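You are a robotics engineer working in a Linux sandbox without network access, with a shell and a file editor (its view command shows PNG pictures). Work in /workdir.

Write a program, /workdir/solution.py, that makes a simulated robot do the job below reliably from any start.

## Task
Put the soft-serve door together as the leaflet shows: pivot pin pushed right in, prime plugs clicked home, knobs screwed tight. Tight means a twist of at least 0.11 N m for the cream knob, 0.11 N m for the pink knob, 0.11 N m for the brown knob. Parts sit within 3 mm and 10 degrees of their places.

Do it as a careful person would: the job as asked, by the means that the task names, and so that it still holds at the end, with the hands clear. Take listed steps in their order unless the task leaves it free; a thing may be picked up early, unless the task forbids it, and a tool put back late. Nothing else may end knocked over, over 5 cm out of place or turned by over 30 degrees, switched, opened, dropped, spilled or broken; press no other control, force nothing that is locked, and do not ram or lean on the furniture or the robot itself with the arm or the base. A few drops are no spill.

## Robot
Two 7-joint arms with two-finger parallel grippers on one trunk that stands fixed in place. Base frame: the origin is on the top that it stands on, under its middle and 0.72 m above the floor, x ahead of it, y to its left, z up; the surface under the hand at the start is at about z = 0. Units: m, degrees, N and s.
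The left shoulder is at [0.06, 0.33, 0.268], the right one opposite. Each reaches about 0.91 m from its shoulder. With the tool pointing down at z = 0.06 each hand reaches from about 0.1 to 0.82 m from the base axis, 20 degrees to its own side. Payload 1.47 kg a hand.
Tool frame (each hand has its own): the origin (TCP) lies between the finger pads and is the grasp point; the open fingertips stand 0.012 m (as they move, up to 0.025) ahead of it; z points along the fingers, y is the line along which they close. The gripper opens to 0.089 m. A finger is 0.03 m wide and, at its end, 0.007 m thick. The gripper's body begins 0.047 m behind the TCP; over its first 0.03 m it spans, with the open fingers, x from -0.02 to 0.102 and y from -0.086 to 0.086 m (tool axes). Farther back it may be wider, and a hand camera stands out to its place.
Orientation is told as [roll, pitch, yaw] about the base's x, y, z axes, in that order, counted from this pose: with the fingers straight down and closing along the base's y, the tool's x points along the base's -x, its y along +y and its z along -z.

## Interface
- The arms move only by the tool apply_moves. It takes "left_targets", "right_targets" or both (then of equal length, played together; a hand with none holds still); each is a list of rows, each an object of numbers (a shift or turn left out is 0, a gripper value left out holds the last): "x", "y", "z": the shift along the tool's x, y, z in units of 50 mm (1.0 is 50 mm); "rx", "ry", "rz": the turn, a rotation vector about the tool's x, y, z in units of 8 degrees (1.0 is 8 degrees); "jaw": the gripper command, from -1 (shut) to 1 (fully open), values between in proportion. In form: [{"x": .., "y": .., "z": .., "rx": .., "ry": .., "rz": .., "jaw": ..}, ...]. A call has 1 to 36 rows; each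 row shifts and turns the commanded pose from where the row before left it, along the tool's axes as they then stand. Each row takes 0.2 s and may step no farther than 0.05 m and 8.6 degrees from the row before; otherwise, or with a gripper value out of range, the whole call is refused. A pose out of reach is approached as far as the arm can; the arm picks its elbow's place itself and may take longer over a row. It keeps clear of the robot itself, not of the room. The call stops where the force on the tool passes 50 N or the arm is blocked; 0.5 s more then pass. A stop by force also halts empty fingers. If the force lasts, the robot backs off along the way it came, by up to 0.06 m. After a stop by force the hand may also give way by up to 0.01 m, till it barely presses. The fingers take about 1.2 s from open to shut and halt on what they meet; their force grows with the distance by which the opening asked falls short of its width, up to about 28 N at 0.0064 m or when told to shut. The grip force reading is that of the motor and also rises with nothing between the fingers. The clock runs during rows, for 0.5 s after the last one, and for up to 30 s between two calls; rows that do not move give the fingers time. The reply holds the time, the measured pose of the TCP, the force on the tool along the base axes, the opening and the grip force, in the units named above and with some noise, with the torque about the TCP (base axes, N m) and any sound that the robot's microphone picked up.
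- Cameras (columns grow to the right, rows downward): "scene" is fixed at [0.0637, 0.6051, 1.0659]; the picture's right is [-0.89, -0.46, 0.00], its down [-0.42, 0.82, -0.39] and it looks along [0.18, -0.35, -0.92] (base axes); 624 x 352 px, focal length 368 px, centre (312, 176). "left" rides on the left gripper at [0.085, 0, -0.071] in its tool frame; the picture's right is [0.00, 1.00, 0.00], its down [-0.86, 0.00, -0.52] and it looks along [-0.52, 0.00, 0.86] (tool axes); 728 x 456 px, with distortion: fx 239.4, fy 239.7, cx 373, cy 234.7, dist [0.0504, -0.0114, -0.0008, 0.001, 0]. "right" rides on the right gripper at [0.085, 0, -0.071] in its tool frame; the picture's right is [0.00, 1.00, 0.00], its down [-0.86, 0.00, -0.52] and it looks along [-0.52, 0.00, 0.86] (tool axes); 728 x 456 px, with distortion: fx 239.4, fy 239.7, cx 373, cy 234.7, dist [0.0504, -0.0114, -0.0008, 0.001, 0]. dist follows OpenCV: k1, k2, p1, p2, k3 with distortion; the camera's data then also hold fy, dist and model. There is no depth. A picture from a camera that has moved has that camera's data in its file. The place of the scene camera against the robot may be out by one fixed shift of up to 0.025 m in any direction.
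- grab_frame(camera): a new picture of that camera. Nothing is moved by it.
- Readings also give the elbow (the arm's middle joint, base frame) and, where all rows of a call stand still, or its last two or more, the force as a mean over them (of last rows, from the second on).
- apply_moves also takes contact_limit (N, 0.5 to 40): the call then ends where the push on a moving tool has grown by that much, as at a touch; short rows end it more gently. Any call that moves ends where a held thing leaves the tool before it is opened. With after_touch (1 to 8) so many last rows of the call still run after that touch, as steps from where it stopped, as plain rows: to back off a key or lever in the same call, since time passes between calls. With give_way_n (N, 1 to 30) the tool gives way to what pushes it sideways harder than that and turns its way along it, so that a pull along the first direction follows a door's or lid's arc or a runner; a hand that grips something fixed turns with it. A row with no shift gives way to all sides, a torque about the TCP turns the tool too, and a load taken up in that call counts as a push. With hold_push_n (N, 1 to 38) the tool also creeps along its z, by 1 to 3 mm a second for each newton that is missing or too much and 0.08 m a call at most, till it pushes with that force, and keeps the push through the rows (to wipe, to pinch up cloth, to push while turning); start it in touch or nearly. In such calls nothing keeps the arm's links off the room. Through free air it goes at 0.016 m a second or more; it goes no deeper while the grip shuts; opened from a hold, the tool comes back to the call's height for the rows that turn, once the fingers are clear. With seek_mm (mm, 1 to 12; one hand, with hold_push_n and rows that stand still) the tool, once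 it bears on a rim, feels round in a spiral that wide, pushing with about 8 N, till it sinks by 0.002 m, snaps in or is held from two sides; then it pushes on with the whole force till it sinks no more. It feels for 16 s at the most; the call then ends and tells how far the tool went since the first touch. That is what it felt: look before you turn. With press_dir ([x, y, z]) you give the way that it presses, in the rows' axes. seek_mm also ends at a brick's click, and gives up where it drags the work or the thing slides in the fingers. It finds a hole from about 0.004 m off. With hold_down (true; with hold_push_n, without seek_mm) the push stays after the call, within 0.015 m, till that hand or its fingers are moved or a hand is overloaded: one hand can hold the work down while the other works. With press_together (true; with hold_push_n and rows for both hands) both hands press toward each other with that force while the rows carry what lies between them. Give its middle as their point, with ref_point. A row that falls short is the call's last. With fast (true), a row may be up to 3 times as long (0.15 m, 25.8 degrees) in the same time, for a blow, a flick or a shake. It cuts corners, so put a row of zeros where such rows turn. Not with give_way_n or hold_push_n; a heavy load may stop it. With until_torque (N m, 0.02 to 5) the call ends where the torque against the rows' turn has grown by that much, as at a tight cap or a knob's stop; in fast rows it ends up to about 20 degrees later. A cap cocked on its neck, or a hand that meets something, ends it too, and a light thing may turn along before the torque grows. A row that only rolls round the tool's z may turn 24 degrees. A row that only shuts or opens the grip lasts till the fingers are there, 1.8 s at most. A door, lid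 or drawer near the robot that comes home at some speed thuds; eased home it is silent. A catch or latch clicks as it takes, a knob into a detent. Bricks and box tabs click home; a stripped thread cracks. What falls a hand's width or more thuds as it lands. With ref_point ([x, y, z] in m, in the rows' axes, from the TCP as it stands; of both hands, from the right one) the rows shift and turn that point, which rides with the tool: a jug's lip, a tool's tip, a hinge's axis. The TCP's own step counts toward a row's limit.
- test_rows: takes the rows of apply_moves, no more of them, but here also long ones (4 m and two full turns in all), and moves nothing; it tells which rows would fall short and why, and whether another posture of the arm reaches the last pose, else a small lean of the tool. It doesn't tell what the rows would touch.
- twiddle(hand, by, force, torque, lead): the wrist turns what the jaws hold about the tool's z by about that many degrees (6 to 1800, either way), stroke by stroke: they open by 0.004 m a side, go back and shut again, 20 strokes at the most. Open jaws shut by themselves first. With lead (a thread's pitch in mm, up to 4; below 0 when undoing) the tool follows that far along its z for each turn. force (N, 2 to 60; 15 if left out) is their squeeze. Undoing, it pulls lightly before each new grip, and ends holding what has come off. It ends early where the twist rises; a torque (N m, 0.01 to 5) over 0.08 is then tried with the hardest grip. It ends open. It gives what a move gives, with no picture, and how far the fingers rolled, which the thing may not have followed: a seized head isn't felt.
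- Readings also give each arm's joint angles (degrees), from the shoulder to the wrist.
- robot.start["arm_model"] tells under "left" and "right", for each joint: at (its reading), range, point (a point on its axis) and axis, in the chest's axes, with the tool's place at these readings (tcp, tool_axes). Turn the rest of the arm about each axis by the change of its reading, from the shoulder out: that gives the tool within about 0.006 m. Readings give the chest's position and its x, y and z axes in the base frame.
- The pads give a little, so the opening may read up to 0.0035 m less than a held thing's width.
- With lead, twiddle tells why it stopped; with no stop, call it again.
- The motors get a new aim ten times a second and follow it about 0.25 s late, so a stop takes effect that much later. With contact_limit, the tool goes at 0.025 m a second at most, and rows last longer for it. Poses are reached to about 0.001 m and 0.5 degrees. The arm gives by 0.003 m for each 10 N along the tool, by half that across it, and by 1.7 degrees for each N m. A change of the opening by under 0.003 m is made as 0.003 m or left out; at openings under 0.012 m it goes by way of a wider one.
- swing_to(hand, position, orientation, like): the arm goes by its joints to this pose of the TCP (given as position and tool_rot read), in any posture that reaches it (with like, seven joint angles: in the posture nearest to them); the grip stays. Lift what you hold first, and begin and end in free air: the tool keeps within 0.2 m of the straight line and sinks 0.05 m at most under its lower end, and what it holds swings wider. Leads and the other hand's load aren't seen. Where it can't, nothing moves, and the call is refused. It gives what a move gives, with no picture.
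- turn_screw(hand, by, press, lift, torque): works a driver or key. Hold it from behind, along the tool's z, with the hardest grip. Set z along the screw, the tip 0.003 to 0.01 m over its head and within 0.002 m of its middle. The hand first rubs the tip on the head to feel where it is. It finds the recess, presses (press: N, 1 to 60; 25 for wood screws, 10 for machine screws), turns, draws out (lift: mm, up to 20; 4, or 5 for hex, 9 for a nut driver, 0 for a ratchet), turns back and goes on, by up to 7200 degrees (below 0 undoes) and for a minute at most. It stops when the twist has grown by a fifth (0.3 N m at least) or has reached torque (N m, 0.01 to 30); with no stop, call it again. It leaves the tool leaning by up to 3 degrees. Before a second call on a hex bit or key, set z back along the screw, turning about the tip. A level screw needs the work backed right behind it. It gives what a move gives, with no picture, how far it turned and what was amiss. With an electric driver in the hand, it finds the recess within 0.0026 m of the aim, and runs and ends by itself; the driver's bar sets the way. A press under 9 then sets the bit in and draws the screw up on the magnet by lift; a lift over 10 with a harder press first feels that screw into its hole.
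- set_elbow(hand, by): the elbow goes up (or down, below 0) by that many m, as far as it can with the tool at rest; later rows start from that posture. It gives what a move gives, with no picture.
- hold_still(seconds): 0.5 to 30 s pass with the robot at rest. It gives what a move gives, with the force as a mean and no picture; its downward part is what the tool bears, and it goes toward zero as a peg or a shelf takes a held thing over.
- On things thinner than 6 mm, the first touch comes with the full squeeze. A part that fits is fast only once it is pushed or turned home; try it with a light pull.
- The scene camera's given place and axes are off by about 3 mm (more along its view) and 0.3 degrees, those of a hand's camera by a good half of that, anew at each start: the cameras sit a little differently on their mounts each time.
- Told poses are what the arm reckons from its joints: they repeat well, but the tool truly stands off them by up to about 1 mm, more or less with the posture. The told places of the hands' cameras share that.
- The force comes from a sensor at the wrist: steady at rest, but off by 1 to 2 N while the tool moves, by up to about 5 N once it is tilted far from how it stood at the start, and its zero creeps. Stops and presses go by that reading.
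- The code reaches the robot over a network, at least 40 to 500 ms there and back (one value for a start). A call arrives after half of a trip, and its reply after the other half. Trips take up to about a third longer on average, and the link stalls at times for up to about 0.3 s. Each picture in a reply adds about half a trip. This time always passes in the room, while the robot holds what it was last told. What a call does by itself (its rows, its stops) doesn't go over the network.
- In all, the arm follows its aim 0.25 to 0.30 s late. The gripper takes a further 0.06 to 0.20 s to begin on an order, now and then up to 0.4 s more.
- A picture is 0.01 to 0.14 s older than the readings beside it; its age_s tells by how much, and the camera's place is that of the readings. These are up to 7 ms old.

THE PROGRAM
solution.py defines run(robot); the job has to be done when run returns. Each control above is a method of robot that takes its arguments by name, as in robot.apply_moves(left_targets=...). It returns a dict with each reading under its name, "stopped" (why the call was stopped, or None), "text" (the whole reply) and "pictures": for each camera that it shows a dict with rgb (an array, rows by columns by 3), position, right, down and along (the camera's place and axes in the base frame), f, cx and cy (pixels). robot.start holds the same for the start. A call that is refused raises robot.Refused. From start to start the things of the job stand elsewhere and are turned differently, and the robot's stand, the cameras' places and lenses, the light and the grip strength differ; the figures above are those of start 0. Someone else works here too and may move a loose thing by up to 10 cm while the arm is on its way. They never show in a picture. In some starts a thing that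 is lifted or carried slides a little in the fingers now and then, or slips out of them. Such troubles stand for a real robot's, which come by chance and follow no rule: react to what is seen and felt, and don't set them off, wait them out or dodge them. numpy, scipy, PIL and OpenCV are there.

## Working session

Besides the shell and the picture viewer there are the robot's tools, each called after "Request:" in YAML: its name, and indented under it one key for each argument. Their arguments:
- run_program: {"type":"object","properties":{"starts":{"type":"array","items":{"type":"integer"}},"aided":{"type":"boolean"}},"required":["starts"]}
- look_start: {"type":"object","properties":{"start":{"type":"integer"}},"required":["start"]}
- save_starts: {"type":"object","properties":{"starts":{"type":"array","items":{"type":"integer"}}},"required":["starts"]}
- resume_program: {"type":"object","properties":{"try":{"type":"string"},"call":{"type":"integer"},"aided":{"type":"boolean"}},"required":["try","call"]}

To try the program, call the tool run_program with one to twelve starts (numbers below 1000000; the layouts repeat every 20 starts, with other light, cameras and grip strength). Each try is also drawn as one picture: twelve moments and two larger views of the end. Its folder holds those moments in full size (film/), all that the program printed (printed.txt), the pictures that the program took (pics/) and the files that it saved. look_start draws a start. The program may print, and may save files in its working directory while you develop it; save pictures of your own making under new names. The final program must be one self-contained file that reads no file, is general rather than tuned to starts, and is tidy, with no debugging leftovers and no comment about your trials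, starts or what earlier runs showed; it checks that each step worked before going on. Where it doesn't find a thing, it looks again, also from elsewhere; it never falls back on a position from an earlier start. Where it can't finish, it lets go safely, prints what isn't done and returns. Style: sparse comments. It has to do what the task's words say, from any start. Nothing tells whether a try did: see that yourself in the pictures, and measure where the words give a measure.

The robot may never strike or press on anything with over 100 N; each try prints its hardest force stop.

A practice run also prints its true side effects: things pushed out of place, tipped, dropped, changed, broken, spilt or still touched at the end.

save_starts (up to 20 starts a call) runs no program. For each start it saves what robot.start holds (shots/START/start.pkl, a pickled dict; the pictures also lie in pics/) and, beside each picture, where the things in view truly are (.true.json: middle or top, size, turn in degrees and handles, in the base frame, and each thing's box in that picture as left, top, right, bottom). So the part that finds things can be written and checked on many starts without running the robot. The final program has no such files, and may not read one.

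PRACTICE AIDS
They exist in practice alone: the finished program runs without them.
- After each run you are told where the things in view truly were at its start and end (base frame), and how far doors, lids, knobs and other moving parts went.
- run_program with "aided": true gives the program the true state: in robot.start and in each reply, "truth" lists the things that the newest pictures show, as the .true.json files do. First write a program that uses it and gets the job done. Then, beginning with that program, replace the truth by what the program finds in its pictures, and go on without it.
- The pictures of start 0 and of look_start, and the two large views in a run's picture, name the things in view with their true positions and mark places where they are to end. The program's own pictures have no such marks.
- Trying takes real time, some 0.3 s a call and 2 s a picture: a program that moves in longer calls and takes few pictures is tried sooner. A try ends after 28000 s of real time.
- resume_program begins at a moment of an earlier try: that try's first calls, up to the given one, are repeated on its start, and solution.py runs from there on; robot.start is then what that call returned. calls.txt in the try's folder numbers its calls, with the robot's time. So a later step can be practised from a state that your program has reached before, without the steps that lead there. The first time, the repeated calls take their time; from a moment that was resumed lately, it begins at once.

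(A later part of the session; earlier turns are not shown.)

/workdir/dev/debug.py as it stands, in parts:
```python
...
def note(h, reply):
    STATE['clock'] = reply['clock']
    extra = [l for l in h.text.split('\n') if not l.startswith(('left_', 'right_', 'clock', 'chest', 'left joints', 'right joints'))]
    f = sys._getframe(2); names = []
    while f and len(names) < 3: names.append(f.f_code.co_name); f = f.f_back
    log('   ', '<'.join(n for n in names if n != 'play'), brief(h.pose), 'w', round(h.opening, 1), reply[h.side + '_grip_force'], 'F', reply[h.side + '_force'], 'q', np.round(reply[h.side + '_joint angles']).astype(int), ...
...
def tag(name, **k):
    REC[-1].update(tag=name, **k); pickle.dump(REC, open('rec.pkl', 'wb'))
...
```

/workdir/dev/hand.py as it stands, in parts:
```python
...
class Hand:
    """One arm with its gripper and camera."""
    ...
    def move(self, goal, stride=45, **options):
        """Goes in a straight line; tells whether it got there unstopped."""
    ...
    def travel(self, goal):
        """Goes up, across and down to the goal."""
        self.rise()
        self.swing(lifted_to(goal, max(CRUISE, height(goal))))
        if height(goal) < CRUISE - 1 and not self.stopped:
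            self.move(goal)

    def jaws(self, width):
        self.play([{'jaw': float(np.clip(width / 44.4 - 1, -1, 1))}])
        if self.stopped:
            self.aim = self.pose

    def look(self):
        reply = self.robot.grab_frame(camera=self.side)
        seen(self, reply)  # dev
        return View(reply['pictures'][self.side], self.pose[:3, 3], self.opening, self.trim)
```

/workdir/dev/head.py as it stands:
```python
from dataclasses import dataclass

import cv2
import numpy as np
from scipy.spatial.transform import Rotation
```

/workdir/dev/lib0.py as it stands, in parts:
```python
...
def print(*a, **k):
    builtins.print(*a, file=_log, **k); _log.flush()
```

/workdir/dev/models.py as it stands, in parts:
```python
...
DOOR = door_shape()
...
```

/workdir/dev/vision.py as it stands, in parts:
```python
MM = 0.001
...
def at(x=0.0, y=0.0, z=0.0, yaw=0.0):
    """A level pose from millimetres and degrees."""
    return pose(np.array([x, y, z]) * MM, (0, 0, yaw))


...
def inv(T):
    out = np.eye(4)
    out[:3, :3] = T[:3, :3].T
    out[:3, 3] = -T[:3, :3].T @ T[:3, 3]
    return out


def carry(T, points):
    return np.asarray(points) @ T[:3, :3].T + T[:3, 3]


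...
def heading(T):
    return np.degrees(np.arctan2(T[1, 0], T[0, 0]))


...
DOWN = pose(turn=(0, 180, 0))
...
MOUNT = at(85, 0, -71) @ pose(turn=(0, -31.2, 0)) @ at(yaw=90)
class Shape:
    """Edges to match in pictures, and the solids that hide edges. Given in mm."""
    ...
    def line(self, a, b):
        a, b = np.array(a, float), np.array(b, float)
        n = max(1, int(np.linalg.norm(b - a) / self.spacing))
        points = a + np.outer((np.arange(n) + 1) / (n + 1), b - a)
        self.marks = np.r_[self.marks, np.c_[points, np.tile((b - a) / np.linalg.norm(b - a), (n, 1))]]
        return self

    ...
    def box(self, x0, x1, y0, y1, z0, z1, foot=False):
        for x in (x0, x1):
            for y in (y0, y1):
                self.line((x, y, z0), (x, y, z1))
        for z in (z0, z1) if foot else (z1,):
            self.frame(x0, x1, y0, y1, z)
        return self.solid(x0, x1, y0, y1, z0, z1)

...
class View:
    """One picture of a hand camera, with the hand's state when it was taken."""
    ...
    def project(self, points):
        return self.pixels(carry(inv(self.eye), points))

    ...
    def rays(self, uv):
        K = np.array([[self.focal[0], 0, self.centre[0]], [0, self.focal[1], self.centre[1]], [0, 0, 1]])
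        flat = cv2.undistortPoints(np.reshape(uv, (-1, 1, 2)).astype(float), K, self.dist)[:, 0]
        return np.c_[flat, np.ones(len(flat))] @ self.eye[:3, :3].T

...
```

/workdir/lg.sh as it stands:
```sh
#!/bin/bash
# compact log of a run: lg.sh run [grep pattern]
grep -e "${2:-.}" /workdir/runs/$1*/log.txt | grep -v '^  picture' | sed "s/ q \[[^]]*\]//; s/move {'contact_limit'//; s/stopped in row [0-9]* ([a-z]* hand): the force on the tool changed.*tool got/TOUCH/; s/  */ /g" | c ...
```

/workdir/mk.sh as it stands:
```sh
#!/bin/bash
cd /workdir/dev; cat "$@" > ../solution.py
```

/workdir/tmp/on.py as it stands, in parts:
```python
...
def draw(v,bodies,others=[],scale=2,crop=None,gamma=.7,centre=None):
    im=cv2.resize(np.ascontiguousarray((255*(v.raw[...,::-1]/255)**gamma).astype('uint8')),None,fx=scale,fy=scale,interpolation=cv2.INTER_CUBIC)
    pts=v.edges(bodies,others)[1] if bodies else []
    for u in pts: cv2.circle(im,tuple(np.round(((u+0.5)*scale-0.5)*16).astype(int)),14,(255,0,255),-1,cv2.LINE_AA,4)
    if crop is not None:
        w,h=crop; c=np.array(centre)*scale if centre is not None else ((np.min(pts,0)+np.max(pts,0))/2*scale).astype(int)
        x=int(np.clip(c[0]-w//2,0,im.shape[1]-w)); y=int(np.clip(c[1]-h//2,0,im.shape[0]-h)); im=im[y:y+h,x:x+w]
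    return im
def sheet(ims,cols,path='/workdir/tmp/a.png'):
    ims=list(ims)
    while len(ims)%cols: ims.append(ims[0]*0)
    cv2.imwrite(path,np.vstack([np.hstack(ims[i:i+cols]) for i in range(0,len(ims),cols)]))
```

```bash
cd /workdir && cat dev/job.py; cat tmp/on.py; cat tmp/v.py
```

```text
@dataclass
class Kind:
    """How one sort of part is handled. Lengths in mm, along the part's axis from its leading end."""
    shape: Shape
    length: float
    width: float     # between the fingers
    spread: float    # opening that clears it
    tips: float      # where the fingertips go
    sunk: float      # depth in the rack
    entry: float     # depth in the door
    spins: tuple     # turns of the hand about the part that may be used
    symmetry: float  # degrees after which it looks the same; 0 for round


ANY = (0, 30, -30, 60, -60, 90, -90, 135, -135, 180)
KINDS = {
    'seal': Kind(SEAL, 4, 21, 45, -3, 5, 7, (0, 180), 0),
    'liner': Kind(LINER, 90, 34, 46, 81.6, 35, 79, ANY, 0),
    'valve': Kind(VALVE, 82, 25, 38, 65, 35, 55, (0, 30, -30, 50, -50, 180), 180),
    'lever': Kind(LEVER, 71, 11, 26, 26, 9, 21, (0, 30, -30), 360),
    'pin': Kind(PIN, 174, 6, 22, 103, 12, 154, (0,), 360),
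    'card': Kind(CARD, 60, 3, 20, 42, 20, 12, (-90, 90), 360),
    'plug': Kind(PLUG, 40, 18, 30, 25, 23, 22, ANY, 0),
    'knob': Kind(KNOB, 48, 26, 40, 24, 12, 6, ANY, 0),
}
ALONG_Y = pose(turn=(90, 0, 0))


class Stand:
    """The door or a rack, with the parts that are on it."""

    def __init__(self, name, shape, plate=None):
        self.name, self.shape, self.plate = name, shape, plate
        self.frame = None
        self.parts = {}

    def members(self):
        return [(self.shape, np.eye(4))] + [(part.kind.shape, place) for part, place in self.parts.items()]

    def bodies(self):
        return [] if self.frame is None else placed(self.members(), self.frame)


class Part:
    def __init__(self, name, rack, slot, seat):
        self.name, self.sort = name, name.split()[-1]
        self.kind = KINDS[self.sort]
        self.rack, self.slot, self.seat = rack, slot, seat
        rack.parts[self] = slot

    def grip(self, spin=0, lean=0):
        """The tool's pose in the part's frame."""
        ahead = reach_of_tips(self.kind.width)
        if self.sort == 'pin':
            return inv(ALONG_Y) @ at(0, -self.kind.tips, ahead - 7, 90) @ DOWN
        tips = self.kind.tips + 8 * np.sin(np.radians(lean))
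        return at(z=tips, yaw=180 + spin) @ DOWN @ pose(turn=(0, -lean, 0)) @ at(z=-ahead)


class Job:
    def __init__(self, robot):
        self.robot = robot
        self.hand = None
        self.door = Stand('door', DOOR)
        seals = Stand('seal rack', SEAL_RACK, (-30, 30, -85, 85, 11))
        valves = Stand('valve rack', VALVE_RACK, (-75, 85, -85, 85, 41.6))
        levers = Stand('lever rack', LEVER_RACK, (-70, 140, -90, 90, 15))
        self.racks = seals, valves, levers
        rows = {'left': 55, 'middle': 0, 'right': -55}.items()
        self.todo = [Part(f'{side} seal', seals, at(0, y, 19), at(0, y, 122)) for side, y in rows]
        self.todo += [Part(f'{side} liner', valves, at(55, y, 7), at(0, y, 46)) for side, y in rows]
        self.todo += [Part(f'{side} valve', valves, at(0, y, 7), at(0, y, 81)) for side, y in rows]
        self.todo += [Part(f'{side} lever', levers, at(0, y, 6), at(-32.3, y, 137.5)) for side, y in rows]
        self.todo += [Part('pivot pin', levers, at(125, 84, 32.5) @ ALONG_Y, at(-32.3, 74, 147.7) @ ALONG_Y)]
        self.todo += [Part(f'{name} card', levers, at(-55, y0, 15), at(42.7, y, 122)) for name, y0, y in (('vanilla', -40, 55), ('chocolate', 40, -55))]
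        self.todo += [Part(f'{side} plug', valves, at(-50, 28 * s, 19), at(2, 102 * s, 103)) for side, s in (('left', 1), ('right', -1))]
        self.todo += [Part(f'{name} knob', levers, at(70, y0, 15), at(-32.3, y, 203)) for name, y0, y in (('cream', 0, 55), ('pink', -55, 0), ('brown', 55, -55))]

    def around(self, stand=None):
        return [body for other in (self.door, *self.racks) if other is not stand for body in other.bodies()]

    def find(self, stand, views, middle, span, yaws):
        members, others, found = stand.members(), self.around(stand), []
        for _, guess in locate(views, members, middle, span, yaws, stand.plate):
            frame = fit(views, members, guess, (10, 10, 2, 0.05, 0.05, 5), others)[0]
            found.append((*support(views, placed(members, frame), others), frame))
        share, count, frame = max(found, key=lambda f: f[0])
        log('FIND', stand.name, flat(frame), [(round(f[0], 2), f[1]) for f in found])  # dev
        if share > 0.45 and count > 80:
            stand.frame = frame
            return True
        return False

    def survey(self):
        hands = [Hand(self.robot, side) for side in ('left', 'right')]
        views = []
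        for hand in sorted(hands, key=lambda h: abs(h.pose[1, 3])):
            hand.travel(at(320, 300 * np.sign(hand.base[1]), 360, 180) @ DOWN)
            views.append(hand.look())
        if not self.find(self.door, views, (0.27, 0), (0.15, 0.5), np.arange(-40, 41, 2)):
            raise Trouble('the door was not found')
        spare, self.hand = sorted(hands, key=lambda h: h.base[1] * self.door.frame[1, 3])
        spare.travel(at(300, 500 * np.sign(spare.base[1]), 360, 180) @ DOWN)
        for rack in self.racks:
            if not self.find(rack, views, (0.25, self.door.frame[1, 3]), (0.25, 0.5), np.arange(-90, 90, 3)):
                raise Trouble(f'the {rack.name} was not found')
        self.calibrate()

    def calibrate(self):
        hand, door, views = self.hand, self.door, []
        for yaw in (120, 180, 240):
            goal = door.frame @ at(5, 0, 230, yaw) @ DOWN
            hand.move(goal) if views else hand.travel(goal)
            views.append(hand.look())
        door.frame, hand.trim = fit(views, door.members(), lifted_to(door.frame, 0), (5, 5, 0.7, 0.02, 0.02, 2),
                                    reaches=(8, 5, 3, 2, 1.5), trim_sigma=(1.7, 1.7, 1.7, 0.17, 0.17, 0.17))
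        log('CAL', flat(door.frame), apart(np.eye(4), hand.trim).round(2).tolist(), support(views, door.bodies()))  # dev
        tag('cal', frame=door.frame)  # dev

    def seat_for(self, part, grip):
        """The part's pose in the door, turned where that makes no difference so that the camera is on the far side."""
        seat = self.door.frame @ part.seat
        off = (heading(self.door.frame) - heading(seat @ grip) + 180) % 360 - 180
        step = part.kind.symmetry
        return seat @ at(yaw=off if step == 0 else step * round(off / step))

    def grips(self, part):
        options = [(spin, lean) for spin in part.kind.spins for lean in (0, 6, 11, 16, 21)]
        for spin, lean in sorted(options, key=lambda o: 0.08 * abs(o[0]) + o[1]):
            grip = part.grip(spin, lean)
            if self.hand.reaches(part.rack.frame @ part.slot @ grip) and self.hand.reaches(self.seat_for(part, grip) @ grip):
                log('GRIP', spin, lean)  # dev
                yield grip

    def refit(self, part):
        rack, view = part.rack, self.hand.look()
        others = self.around(rack)
        frame = fit([view], rack.members(), lifted_to(rack.frame, 0), (6, 6, 0.4, 0.02, 0.02, 3), others, (10, 7, 4, 3, 2, 1.5))[0]
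        share = support([view], placed(rack.members(), frame), others)
        own = support([view], [(part.kind.shape, frame @ part.slot)], others + placed(rack.members(), frame))
        log('REFIT', apart(rack.frame, frame), np.round(share, 2).tolist(), np.round(own, 2).tolist(), 'at', flat(frame @ part.slot), truth(part.sort, (frame @ part.slot)[:3, 3]))  # dev
        tag('rack', part=part.name, frame=frame, slot=part.slot, present=[p.name for p in rack.parts])  # dev
        if share[0] < 0.4:
            raise Trouble('rack moved')
        rack.frame = frame

    def pick(self, part):
        hand, kind = self.hand, part.kind
        grip = next(self.grips(part))

        def over(mm):
            return raised(part.rack.frame @ part.slot @ grip, mm)

        hand.travel(over(max(60, 145 - height(over(0)))))
        hand.jaws(kind.spread)
        self.refit(part)
        hand.move(over(max(60, 145 - height(over(0)))))
        if not hand.move(over(25), contact_limit=4):
            raise Trouble('touched on the way down')
        self.refit(part)
        if not hand.move(over(0), contact_limit=4):
            raise Trouble('touched on the way down')
        hand.jaws(kind.width if part.sort == 'seal' else 0)
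        if abs(hand.opening - kind.width) > 2.5:
            raise Trouble('grip missed')
        del part.rack.parts[part]
        grip = inv(part.rack.frame @ part.slot) @ hand.pose
        self.peek(part, grip, 'gripped')
        hand.move(raised(hand.aim, kind.sunk + 8), contact_limit=12)
        self.peek(part, grip, 'lifted')
        return grip

    def peek(self, part, grip, name):
        self.hand.look()
        T = self.hand.pose @ inv(grip)
        centre = carry(T, (15.5 * MM * (part.sort == 'lever'), 0, part.kind.length / 2 * MM))
        t = truth(part.sort, centre)
        log('HELD', name, round(self.hand.opening, 1), t and (self.hand.pose[:3, :3].T @ (t[0] - centre / MM), round((t[1] + 90 - heading(T) + 180) % 360 - 180), t[2]))
        tag(name, part=part.name, grip=grip, door=self.door.frame)

    def insert(self, part, grip):
        hand, kind = self.hand, part.kind
        seat = self.seat_for(part, grip)

        def out(mm):
            return seat @ at(z=mm) @ grip

        hand.travel(out(kind.entry + 10))
        self.peek(part, grip, 'hover')
        if abs(hand.opening - kind.width) > 2.5:
            raise Trouble('dropped')
        goal = {'seal': 7, 'pin': 69, 'plug': 10}.get(part.sort, -3)
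        hand.move(out(goal), contact_limit=14 if part.sort == 'plug' else 6)
        left = (inv(seat) @ hand.pose @ inv(grip))[2, 3] / MM
        log('LEFT', round(left, 1))
        if left > max(goal, 0) + 2.5:
            self.peek(part, grip, 'stuck')
            raise Trouble('stuck')
        self.peek(part, grip, 'seated')
        hand.jaws(kind.spread - 2)
        if part.sort == 'pin':
            self.push_pin(part)
        if part.sort == 'plug':
            self.press_plug(part)
        self.door.parts[part] = inv(self.door.frame) @ seat
        hand.move(raised(hand.aim, 45))
        hand.look()
        tag('done', part=part.name, door=self.door.frame, seat=seat)

    def push_pin(self, part):
        hand = self.hand
        home = self.door.frame @ at(-32.3, -115, 163, 90) @ DOWN
        hand.move(raised(hand.aim, 35))
        hand.move(raised(home @ at(80), 38))
        hand.jaws(0)
        hand.move(home @ at(80), contact_limit=4)
        hand.move(home @ at(-5), contact_limit=12)
        log('PUSHED', apart(home, hand.pose))
        hand.move(home @ at(10))

    def press_plug(self, part):
        hand = self.hand
        home = self.door.frame @ part.seat @ at(z=40 + reach_of_tips(0), yaw=180) @ DOWN
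        hand.move(raised(hand.aim, 35))
        hand.move(raised(home, 25))
        hand.jaws(0)
        hand.move(raised(home, -12), contact_limit=35)
        log('PRESSED', apart(home, hand.pose), 'snap' in hand.text)


def run(robot):
    job = Job(robot)
    job.survey()
    for part in job.todo:
        log('PART', part.name)
        try:
            job.insert(part, job.pick(part))
        except (Trouble, robot.Refused) as trouble:
            log('TROUBLE', part.name, trouble)
            print('TROUBLE', part.name, trouble)
            job.hand.look(); tag('trouble', part=part.name)
            return
import pickle, json, glob, time, re
for f in ('head','vision','models'): exec(open(f'/workdir/dev/{f}.py').read())
np.set_printoptions(precision=2,suppress=True,linewidth=170)
def recview(r,trim=np.eye(4)):
    v=View(r['pic'],r['position'],r['opening']*1000,trim); v.raw=r['pic']['rgb']; return v
def flat(T): return np.r_[T[:3,3]*1000,heading(T)]
def draw(v,bodies,others=[],scale=2,crop=None,gamma=.7,centre=None):
    im=cv2.resize(np.ascontiguousarray((255*(v.raw[...,::-1]/255)**gamma).astype('uint8')),None,fx=scale,fy=scale,interpolation=cv2.INTER_CUBIC)
    pts=v.edges(bodies,others)[1] if bodies else []
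    for u in pts: cv2.circle(im,tuple(np.round(((u+0.5)*scale-0.5)*16).astype(int)),14,(255,0,255),-1,cv2.LINE_AA,4)
    if crop is not None:
        w,h=crop; c=np.array(centre)*scale if centre is not None else ((np.min(pts,0)+np.max(pts,0))/2*scale).astype(int)
        x=int(np.clip(c[0]-w//2,0,im.shape[1]-w)); y=int(np.clip(c[1]-h//2,0,im.shape[0]-h)); im=im[y:y+h,x:x+w]
    return im
def sheet(ims,cols,path='/workdir/tmp/a.png'):
    ims=list(ims)
    while len(ims)%cols: ims.append(ims[0]*0)
    cv2.imwrite(path,np.vstack([np.hstack(ims[i:i+cols]) for i in range(0,len(ims),cols)]))
import sys,cv2,numpy as np
# usage: v.py out scale [rot] file[:x0,y0,x1,y1] ...   cols via env
import os
out=sys.argv[1]; s=float(sys.argv[2]); cols=int(os.environ.get('C',1)); rot=int(os.environ.get('R',0))
ims=[]
for a in sys.argv[3:]:
    f,_,b=a.partition(':'); im=cv2.imread(f)
    if b: x0,y0,x1,y1=map(int,b.split(',')); im=im[y0:y1,x0:x1]
    if rot: im=im[::-1,::-1]
    im=cv2.resize(im,None,fx=s,fy=s,interpolation=cv2.INTER_CUBIC if s>1 else cv2.INTER_AREA)
    if len(sys.argv)>4: cv2.putText(im,os.path.basename(f)[:-4],(3,14),0,0.45,(0,255,255),1)
    ims.append(im)
h=max(i.shape[0] for i in ims); w=max(i.shape[1] for i in ims)
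ims=[cv2.copyMakeBorder(i,0,h-i.shape[0],0,w-i.shape[1],0) for i in ims]
while len(ims)%cols: ims.append(ims[0]*0)
cv2.imwrite(out,np.vstack([np.hstack(ims[i:i+cols]) for i in range(0,len(ims),cols)]))
```

```bash
cd /workdir && ls runs/ && ls runs/014_start1 runs/014_start1/pics | head -40; W=220 ./lg.sh 014_start1/ . 2>/dev/null | head -5; grep -v '^  picture' runs/014_start1/log.txt | sed "s/ q \[[^]]*\]//" | cut -c1-230 | tail -42
```

```text
002_start14
003_start0
004_start0
005_start0
006_start0
007_start0
007_start1
007_start11
007_start12
007_start14
007_start19
007_start2
007_start5
007_start9
008_start0
009_start0
010_start0
011_start0
012_start0
013_start0
014_start1
014_start14
014_start5
014_start8
runs/014_start1:
calls.txt
film
film.png
log.txt
pics
printed.txt
rec.pkl
solution.py

runs/014_start1/pics:
000_left.json
000_left.png
000_right.json
000_right.png
000_scene.json
000_scene.png
003_right.json
003_right.png
006_left.json
006_left.png
011_left.json
011_left.png
013_left.json
013_left.png
016_left.json
016_left.png
022_left.json
022_left.png
026_left.json
026_left.png
029_left.json
029_left.png
032_left.json
032_left.png
037_left.json
037_left.png
039_left.json
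039_left.png
042_left.json
55 GRIP 0 0
56     move<rise [ 234.   305.7  319.5    0.     0.  -179.9] w 43.2 0.0 F [0.0, 0.0, 0.6] head pan, tilt: [25.8, 62.6]
58     swing<travel<pick [308.  505.1 320.1  -0.1  -0.  161. ] w 43.2 0.0 F [-0.5, 0.3, 0.4] head pan, tilt: [25.8, 62.6]
60     move<travel [307.6 504.1 146.   -0.1  -0.1 160.9] w 43.2 0.0 F [0.0, -0.2, 0.5] head pan, tilt: [25.8, 62.6]
62     jaws<pick [307.6 504.  145.   -0.2  -0.1 161. ] w 46.0 0.0 F [0.0, -0.1, 0.5] head pan, tilt: [25.8, 62.6]
62     picture 12
62 REFIT [ 0.4  0.4 -0.1 -0.  -0.   0.1] [0.78, 368.0] [1.0, 76.0] at [308.3 504.7  18.7 -19.1] (array([309., 504.,  21.]), -109.0, 0)
63     move<pick [308.3 504.4 145.3  -0.2  -0.1 161. ] w 46.0 0.1 F [-0.3, -0.5, 0.3] head pan, tilt: [25.8, 62.6]
67     move<pick [308.4 504.4  66.   -0.2  -0.1 160.9] w 46.0 0.0 F [-0.3, 0.2, 0.4] head pan, tilt: [25.8, 62.6]
67     picture 13
67 REFIT [-0.1 -0.2  0.3 -0.   0.  -0.3] [0.66, 346.0] [0.97, 76.0] at [308.2 504.5  19.  -19.4] (array([309., 504.,  21.]), -109.0, 0)
69     move<pick [308.2 504.6  40.8  -0.1  -0.1 160.5] w 46.0 0.2 F [-0.2, 0.1, 0.5] head pan, tilt: [25.8, 62.6]
70     jaws<pick [308.4 504.6  41.   -0.1  -0.1 160.5] w 21.6 0.7 F [-0.1, 0.0, 1.1] head pan, tilt: [25.8, 62.6]
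70     picture 14
70 HELD gripped 21.6 (array([ 1. ,  0.2, -0. ]), 0, 0)
72     move<pick [308.8 504.7  53.5  -0.1  -0.1 160.5] w 21.6 0.9 F [0.2, 0.0, 0.3] head pan, tilt: [25.8, 62.6]
72     picture 15
72 HELD lifted 21.6 (array([ 0.6,  0.4, -0.5]), 0, 0)
74     move<rise [308.1 503.9 319.6  -0.2  -0.  160.5] w 21.6 1.6 F [-0.2, 0.0, 0.4] head pan, tilt: [25.8, 62.6]
76     swing<travel<insert [235.3 250.8 320.1  -0.3  -0.3 179.9] w 21.6 1.1 F [0.0, 0.0, 0.6] head pan, tilt: [25.8, 62.6]
78     move<travel [235.5 251.2 160.5  -0.2  -0.2 179.8] w 21.6 1.7 F [-0.5, 0.3, 0.2] head pan, tilt: [25.8, 62.6]
78     picture 16
78 HELD hover 21.6 (array([ 0.7,  0.1, -0.5]), 0, 0)
79     move<insert [235.5 251.3 150.9  -0.1  -0.  179.8] w 21.6 0.9 F [-0.1, -0.3, 0.5] head pan, tilt: [25.8, 62.6]
79 LEFT 7.1
79     picture 17
79 HELD seated 21.6 (array([ 0.7,  0.2, -0.1]), 0, 0)
81     jaws<insert [235.5 251.3 150.9  -0.1  -0.  179.8] w 42.4 0.1 F [0.0, -0.2, 0.6] head pan, tilt: [25.8, 62.6]
82     move<insert [235.8 250.8 195.8   0.    0.2 179.8] w 42.4 0.0 F [0.0, -0.4, 1.0] head pan, tilt: [25.8, 62.6]
82     picture 18
82 PART right seal
82 GRIP 0 0
83     move<rise [235.4 250.5 320.    0.    0.1 179.8] w 42.4 0.0 F [-0.2, -0.3, 0.3] head pan, tilt: [25.8, 62.6]
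85     swing<travel<pick [290.1 452.8 319.9   0.1  -0.1 160.6] w 42.4 0.1 F [-0.1, 0.0, 0.6] head pan, tilt: [25.8, 62.6]
87     move<travel [289.7 452.5 145.7   0.1  -0.3 160.5] w 42.4 0.1 F [0.4, -0.2, 0.7] head pan, tilt: [25.8, 62.6]
88     jaws<pick [289.9 452.6 145.5   0.   -0.2 160.5] w 45.6 0.1 F [-0.2, 0.1, 0.7] head pan, tilt: [25.8, 62.6]
88     picture 19
88 REFIT [-0.1  0.5 -0.4 -0.  -0.   0.2] [0.71, 292.0] [1.0, 76.0] at [290.1 453.1  18.6 -19.2] (array([291., 452.,  21.]), -109.0, 0)
90     move<pick [289.9 452.6 145.5   0.   -0.2 160.5] w 45.6 0.0 F [0.0, 0.1, 0.7] head pan, tilt: [25.8, 62.6]
94     move<pick [291.  453.6  75.4   0.2  -0.1 160.5] w 45.6 0.0 F [0.4, 0.9, 1.6] head pan, tilt: [25.8, 62.6] | stopped in row 2 (left hand): the force on the tool changed by as much as was asked; the commanded pose now lies on
94 TROUBLE right seal touched on the way down
94     picture 20
```

View /workdir/runs/014_start1/film.png

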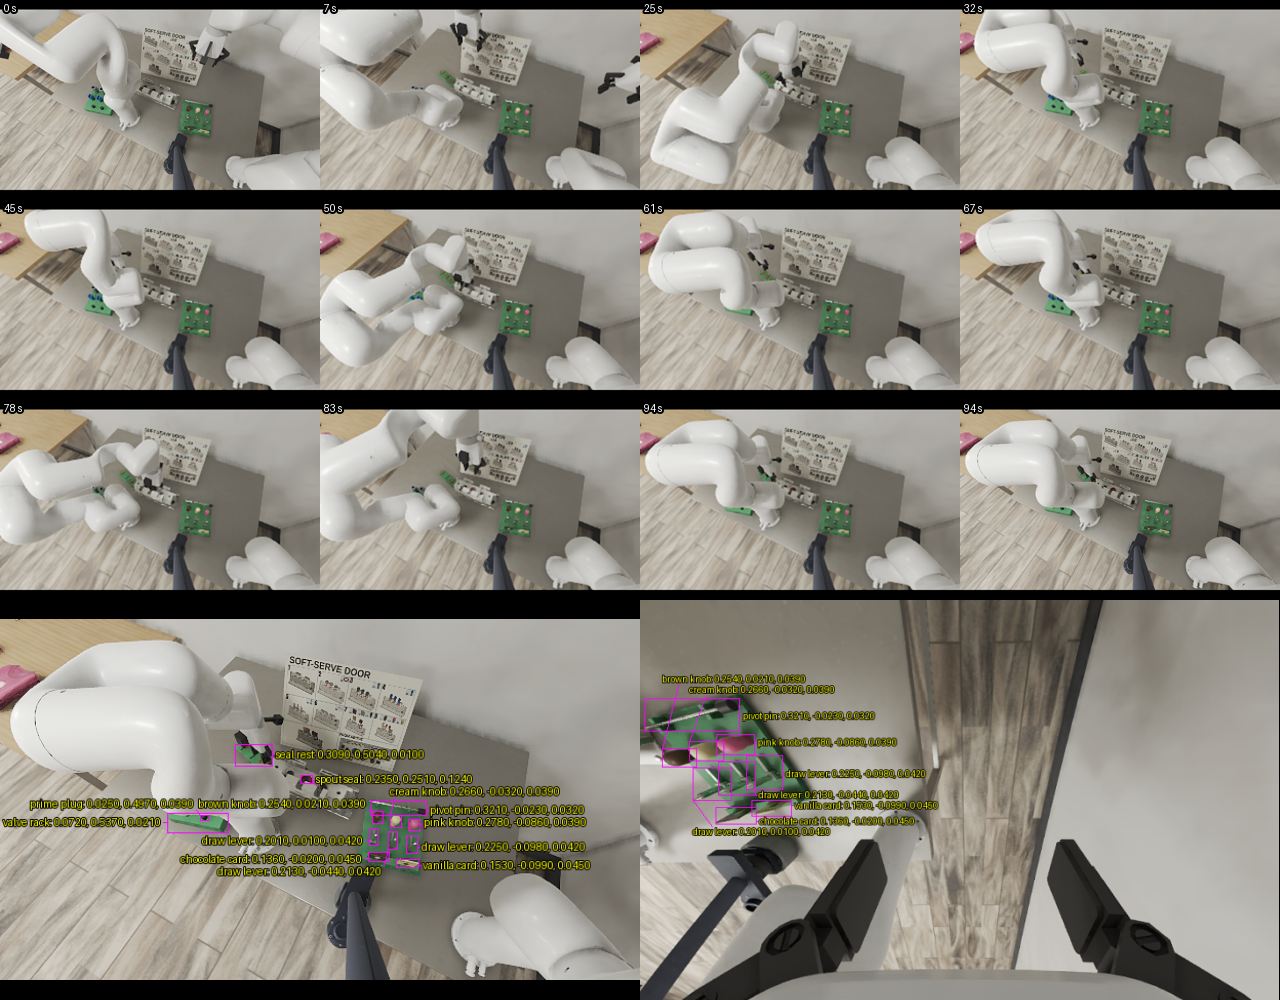

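```bash
cd /workdir && cat > dev/e12.py <<'EOF'


def run(robot):
    L, R = Hand(robot, 'left'), Hand(robot, 'right')
    R.travel(at(420, -250, 230, 180) @ DOWN)
    cam = np.eye(4)
    cam[:3, :3] = np.array([[-1, 0, 0], [0, 0, -1], [0, -1, 0]]).T
    cam[:3, 3] = (0.42, 0.02, 0.31)
    goal = cam @ inv(MOUNT)
    L.travel(at(420, 100, 360, 180) @ DOWN)
    angles = Rotation.from_matrix((goal @ DOWN)[:3, :3]).as_euler('xyz', degrees=True)
    L.note(robot.swing_to(hand='left', position=goal[:3, 3].tolist(), orientation=angles.tolist()))
    for yaw in (180, 90, 270):
        R.move(at(420, -250, 230, yaw) @ DOWN)
        for w in ((89, 45, 21, 0) if yaw == 90 else (45,)):
            R.jaws(w)
            L.look(); tag('hand', other=R.pose, w=R.opening)
EOF
./mk.sh head.py debug.py vision.py models.py hand.py e12.py; python3 -c "import ast;ast.parse(open('solution.py').read())"
```

```text
(no output)
```

Request:
run_program:
  starts: [0]
  aided: true

```text
start 0: the program crashed; ended at 9 s after 4 calls; force stops 0; side effects: none; picture: runs/015_start0/film.png
truly, at the start (base frame, m): spout seal middle [0.327, 0.568, 0.021], turned -91.0 degrees; spout liner middle [0.169, 0.601, 0.052], turned -69.0 degrees; draw valve middle [0.117, 0.581, 0.048], turned -69.0 degrees; draw lever middle [0.22, 0.016, 0.042], turned -111.0 degrees; spout seal middle [0.326, 0.513, 0.021], turned -91.0 degrees; spout liner middle [0.189, 0.55, 0.052], turned -69.0 degrees; draw valve middle [0.137, 0.53, 0.048], turned -69.0 degrees; draw lever middle [0.2, -0.035, 0.042], turned -111.0 degrees; spout seal middle [0.325, 0.458, 0.021], turned -91.0 degrees; spout liner middle [0.208, 0.499, 0.052], turned -69.0 degrees; draw valve middle [0.157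, 0.479, 0.048], turned -69.0 degrees; pivot pin middle [0.302, -0.077, 0.032], turned -7.0 degrees; cream knob middle [0.251, -0.055, 0.039], turned -111.0 degrees; pink knob middle [0.232, -0.106, 0.039], turned -111.0 degrees; brown knob middle [0.271, -0.003, 0.039], turned -111.0 degrees; prime plug middle [0.081, 0.538, 0.039], turned -69.0 degrees
truly, at the end (base frame, m): spout seal middle [0.327, 0.568, 0.021], turned -91.0 degrees; spout liner middle [0.169, 0.601, 0.052], turned -69.0 degrees; draw valve middle [0.117, 0.581, 0.048], turned -69.0 degrees; draw lever middle [0.22, 0.016, 0.042], turned -111.0 degrees; spout seal middle [0.326, 0.513, 0.021], turned -91.0 degrees; spout liner middle [0.189, 0.55, 0.052], turned -69.0 degrees; draw valve middle [0.137, 0.53, 0.048], turned -69.0 degrees; draw lever middle [0.2, -0.035, 0.042], turned -111.0 degrees; spout seal middle [0.325, 0.458, 0.021], turned -91.0 degrees; spout liner middle [0.208, 0.499, 0.052], turned -69.0 degrees; draw valve middle [0.157, 0.479, 0.048], turned -69.0 degrees; pivot pin middle [0.302, -0.077, 0.032], turned -7.0 degrees; vanilla card middle [0.12, -0.047, 0.045], turned -111.0 degrees; chocolate card middle [0.149, 0.027, 0.045], turned -111.0 degrees; cream knob middle [0.251, -0.055, 0.039], turned -111.0 degrees; pink knob middle [0.232, -0.106, 0.039], turned -111.0 degrees
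Traceback (most recent call last):
  File "solution.py", line 544, in run
    L.note(robot.swing_to(hand='left', position=goal[:3, 3].tolist(), orientation=angles.tolist()))
           ~~~~~~~~~~~~~~^^^^^^^^^^^^^^^^^^^^^^^^^^^^^^^^^^^^^^^^^^^^^^^^^^^^^^^^^^^^^^^^^^^^^^^^^
Refused: it found no way there; nothing moved
```

```bash
cd /workdir && sed -i 's/np.array(\[\[-1, 0, 0\], \[0, 0, -1\], \[0, -1, 0\]\]).T/np.array([[1, 0, 0], [0, 0, 1], [0, -1, 0]]).T/; s/(0.42, 0.02, 0.31)/(0.42, 0.0, 0.36)/; s/-250, 230/-250, 280/g; s/at(420, 100, 360, 180)/at(420, 100, 400, 90)/' dev/e12.py && ./mk.sh head.py debug.py vision.py models.py hand.py e12.py
```

```text
(no output)
```

Request:
run_program:
  starts: [0]
  aided: true

```text
start 0: the program ran to its end; ended at 35 s after 19 calls; force stops 0; side effects: none; picture: runs/016_start0/film.png
truly, at the start (base frame, m): spout seal middle [0.327, 0.568, 0.021], turned -91.0 degrees; spout liner middle [0.169, 0.601, 0.052], turned -69.0 degrees; draw valve middle [0.117, 0.581, 0.048], turned -69.0 degrees; draw lever middle [0.22, 0.016, 0.042], turned -111.0 degrees; spout seal middle [0.326, 0.513, 0.021], turned -91.0 degrees; spout liner middle [0.189, 0.55, 0.052], turned -69.0 degrees; draw valve middle [0.137, 0.53, 0.048], turned -69.0 degrees; draw lever middle [0.2, -0.035, 0.042], turned -111.0 degrees; spout seal middle [0.325, 0.458, 0.021], turned -91.0 degrees; spout liner middle [0.208, 0.499, 0.052], turned -69.0 degrees; draw valve middle [0.157, 0.479, 0.048], turned -69.0 degrees; pivot pin middle [0.302, -0.077, 0.032], turned -7.0 degrees; cream knob middle [0.251, -0.055, 0.039], turned -111.0 degrees; pink knob middle [0.232, -0.106, 0.039], turned -111.0 degrees; brown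 knob middle [0.271, -0.003, 0.039], turned -111.0 degrees; prime plug middle [0.081, 0.538, 0.039], turned -69.0 degrees
truly, at the end (base frame, m): spout seal middle [0.327, 0.568, 0.021], turned -91.0 degrees; spout liner middle [0.169, 0.601, 0.052], turned -69.0 degrees; draw valve middle [0.117, 0.581, 0.048], turned -69.0 degrees; draw lever middle [0.22, 0.016, 0.042], turned -111.0 degrees; spout seal middle [0.326, 0.513, 0.021], turned -91.0 degrees; spout liner middle [0.189, 0.55, 0.052], turned -69.0 degrees; draw valve middle [0.137, 0.53, 0.048], turned -69.0 degrees; draw lever middle [0.2, -0.035, 0.042], turned -111.0 degrees; spout seal middle [0.325, 0.458, 0.021], turned -91.0 degrees; spout liner middle [0.208, 0.499, 0.052], turned -69.0 degrees; draw valve middle [0.157, 0.479, 0.048], turned -69.0 degrees; draw lever middle [0.181, -0.087, 0.042], turned -111.0 degrees; vanilla card middle [0.12, -0.047, 0.045], turned -111.0 degrees; prime plug middle [0.081, 0.538, 0.039], turned -69.0 degrees; prime plug middle [0.101, 0.486, 0.039], turned -69.0 degrees; lever rack middle [0.219, -0.042, 0.018], turned -111.0 degrees
```

```bash
cd /workdir && cat > tmp/t5.py <<'EOF'
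exec(open('/workdir/tmp/on.py').read())
def load(run):
    rec=pickle.load(open(f'/workdir/runs/{run}/rec.pkl','rb'))
    files=[f for f in sorted(glob.glob(f'/workdir/runs/{run}/pics/*.png')) if '/000_' not in f]
    for r,f in zip(rec,files): r['file']=f
    return rec
def view(r,trim=None):
    j=json.load(open(r['file'][:-4]+'.json')); j['rgb']=cv2.imread(r['file'])[...,::-1]
    v=View(j,r['tcp'],r['opening'],r['trim'] if trim is None else trim); v.raw=j['rgb']; return v
EOF
cat tmp/t5.py | tail -n +2 >> tmp/on.py
cat runs/016_start0/pics/0*left.json | head -30 | cut -c1-600
cat > tmp/t5.py <<'EOF'
exec(open('/workdir/tmp/on.py').read())
rec=load('016_start0'); ims=[]
for r in rec:
    v=view(r); T=r['other']
    # orthographic resample on the plane through the tool axis facing the camera
    s=2.2; u=np.arange(-130,130,1/s); z=np.arange(-190,40,1/s)
    P=np.stack(np.broadcast_arrays(T[0,3]+u[None]*MM,T[1,3],T[2,3]-z[:,None]*MM),-1)
    uv=v.project(P.reshape(-1,3)).reshape(P.shape[:2]+(2,))
    im=cv2.remap(v.raw[...,::-1].copy(),uv.astype(np.float32),None,cv2.INTER_CUBIC)
    for k in range(-120,121,20): cv2.line(im,(int((k+130)*s),0),(int((k+130)*s),im.shape[0]),(0,255,255) if k==0 else (200,120,0),1)
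    for k in range(-180,40,20): cv2.line(im,(0,int((k+190)*s)),(im.shape[1],int((k+190)*s)),(0,255,255) if k==0 else (200,120,0),1)
    cv2.putText(im,f"w {r['w']:.0f} yaw {heading(T@DOWN):.0f}",(5,15),0,.5,(0,0,255),1)
    ims.append(im)
sheet(ims,3)
EOF
python3 tmp/t5.py
```

```text
{"position": [-0.0173, 0.7302, 0.4171], "right": [-0.0, 1.0, 0.0003], "down": [0.8558, -0.0002, 0.5174], "along": [0.5174, 0.0003, -0.8558], "f": 239.4, "cx": 373.0, "cy": 234.7, "fy": 239.7, "dist": [0.0504, -0.0114, -0.0008, 0.001, 0], "model": "radial", "age_s": 0.124}{"position": [0.4204, -0.0, 0.3592], "right": [1.0, -0.0035, 0.002], "down": [-0.002, 0.0006, 1.0], "along": [-0.0035, -1.0, 0.0006], "f": 239.4, "cx": 373.0, "cy": 234.7, "fy": 239.7, "dist": [0.0504, -0.0114, -0.0008, 0.001, 0], "model": "radial", "age_s": 0.117}{"position": [0.4204, -0.0, 0.3592], "right": [1.0, -0.0035, 0.
```

View /workdir/tmp/a.png

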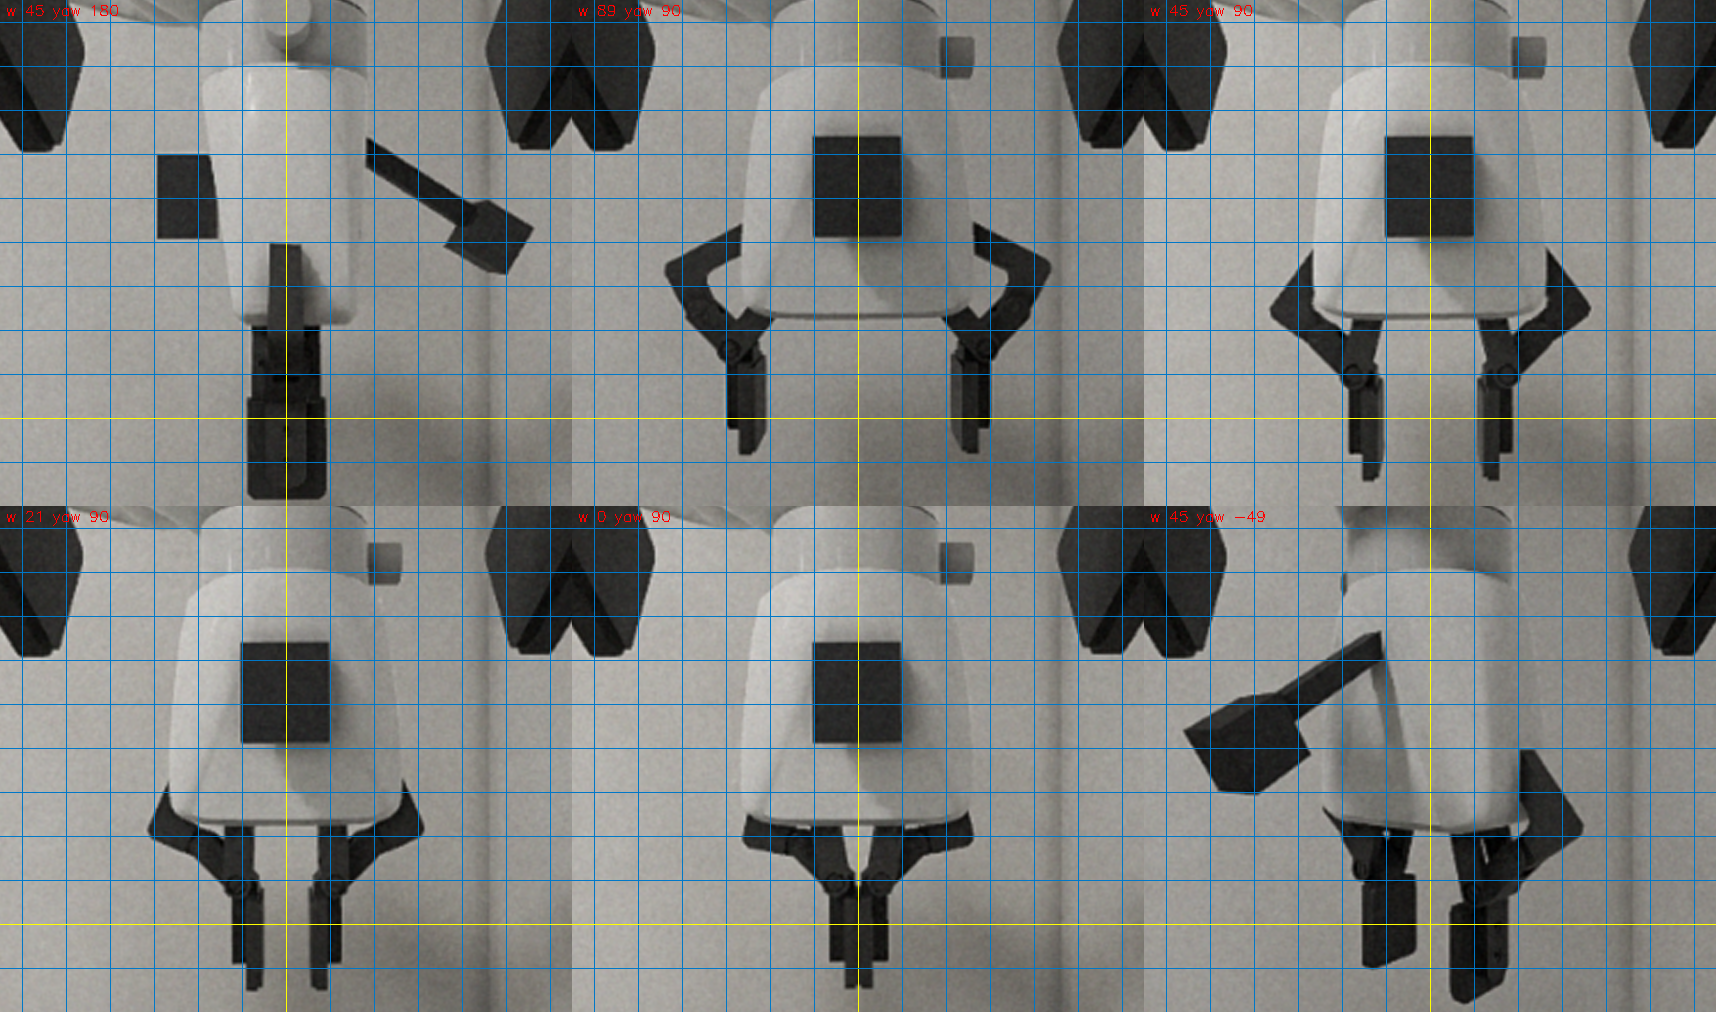

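```bash
cd /workdir
cat > tmp/t6.py <<'EOF'
exec(open('/workdir/tmp/on.py').read())
rec=load('014_start1'); 
for i,r in enumerate(rec): print(i,r['tag'],r.get('part'),r['file'][-14:])
door=rec[4]['frame']
S=Shape(4).box(22,32,-130,130,20,117)
ims=[draw(view(rec[i]),[(DOOR,door),(S,door)],scale=1.2) for i in (2,4,19,20)]
sheet(ims,2)
EOF
python3 tmp/t6.py
```

```text
0 None None /003_right.png
1 None None s/006_left.png
2 None None s/011_left.png
3 None None s/013_left.png
4 cal None s/016_left.png
5 rack left seal s/022_left.png
6 rack left seal s/026_left.png
7 gripped left seal s/029_left.png
8 lifted left seal s/032_left.png
9 hover left seal s/037_left.png
10 seated left seal s/039_left.png
11 done left seal s/042_left.png
12 rack middle seal s/049_left.png
13 rack middle seal s/053_left.png
14 gripped middle seal s/056_left.png
15 lifted middle seal s/059_left.png
16 hover middle seal s/064_left.png
17 seated middle seal s/066_left.png
18 done middle seal s/069_left.png
19 rack right seal s/076_left.png
20 trouble right seal s/080_left.png
```

View /workdir/tmp/a.png

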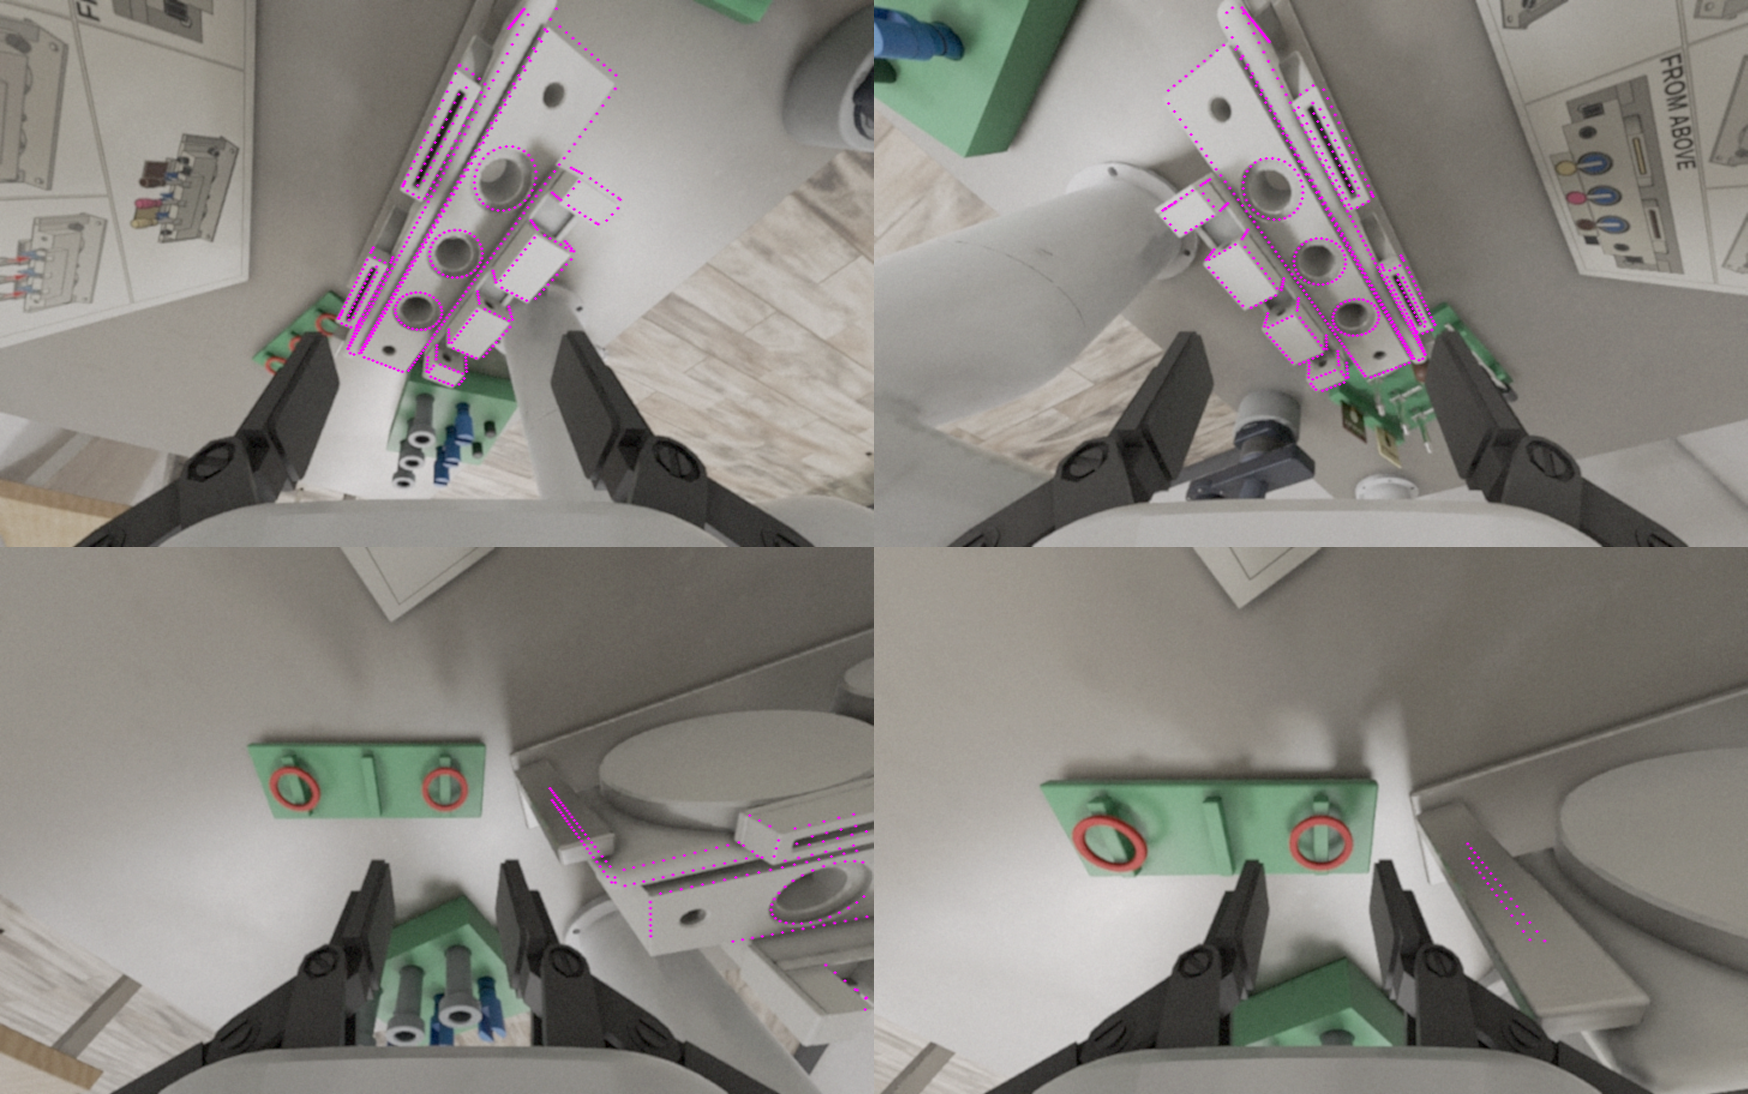

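```bash
cd /workdir && cat > tmp/t6.py <<'EOF'
exec(open('/workdir/tmp/on.py').read())
rec=load('014_start1'); 
door=rec[4]['frame']
def tri(obs):
    A=0;b=0
    for i,(u,v) in obs:
        V=view(rec[i]); d=V.rays([(u,v)])[0]; d/=np.linalg.norm(d); M=np.eye(3)-np.outer(d,d); A=A+M; b=b+M@V.eye[:3,3]
    return carry(inv(door),np.linalg.solve(A,b))/MM
def P(x,y): return ((x%874)/1.2,(y%547)/1.2)
print('post top corner',tri([(19,P(559,848)),(20,P(1510,1012))]))
print('post top corner2',tri([(19,P(612,833)),(20,P(1646,987))]))
print('base corner',tri([(19,P(513,754)),(20,P(1413,793))]))
S=Shape(4).box(24,34,-140,140,20,124).box(34,44,118,142,5,100)
ims=[draw(view(rec[i]),[(S,door)],scale=2.5,crop=(850,600),centre=c) for i,c in ((2,(300,280)),(4,(300,80)),(19,(520,260)),(12,(600,260)))]
sheet(ims,2)
EOF
python3 tmp/t6.py
```

```text
post top corner [ 43.9  151.08 106.59]
post top corner2 [ 45.1  124.29 106.44]
base corner [ 55.83 146.33  -1.42]
```

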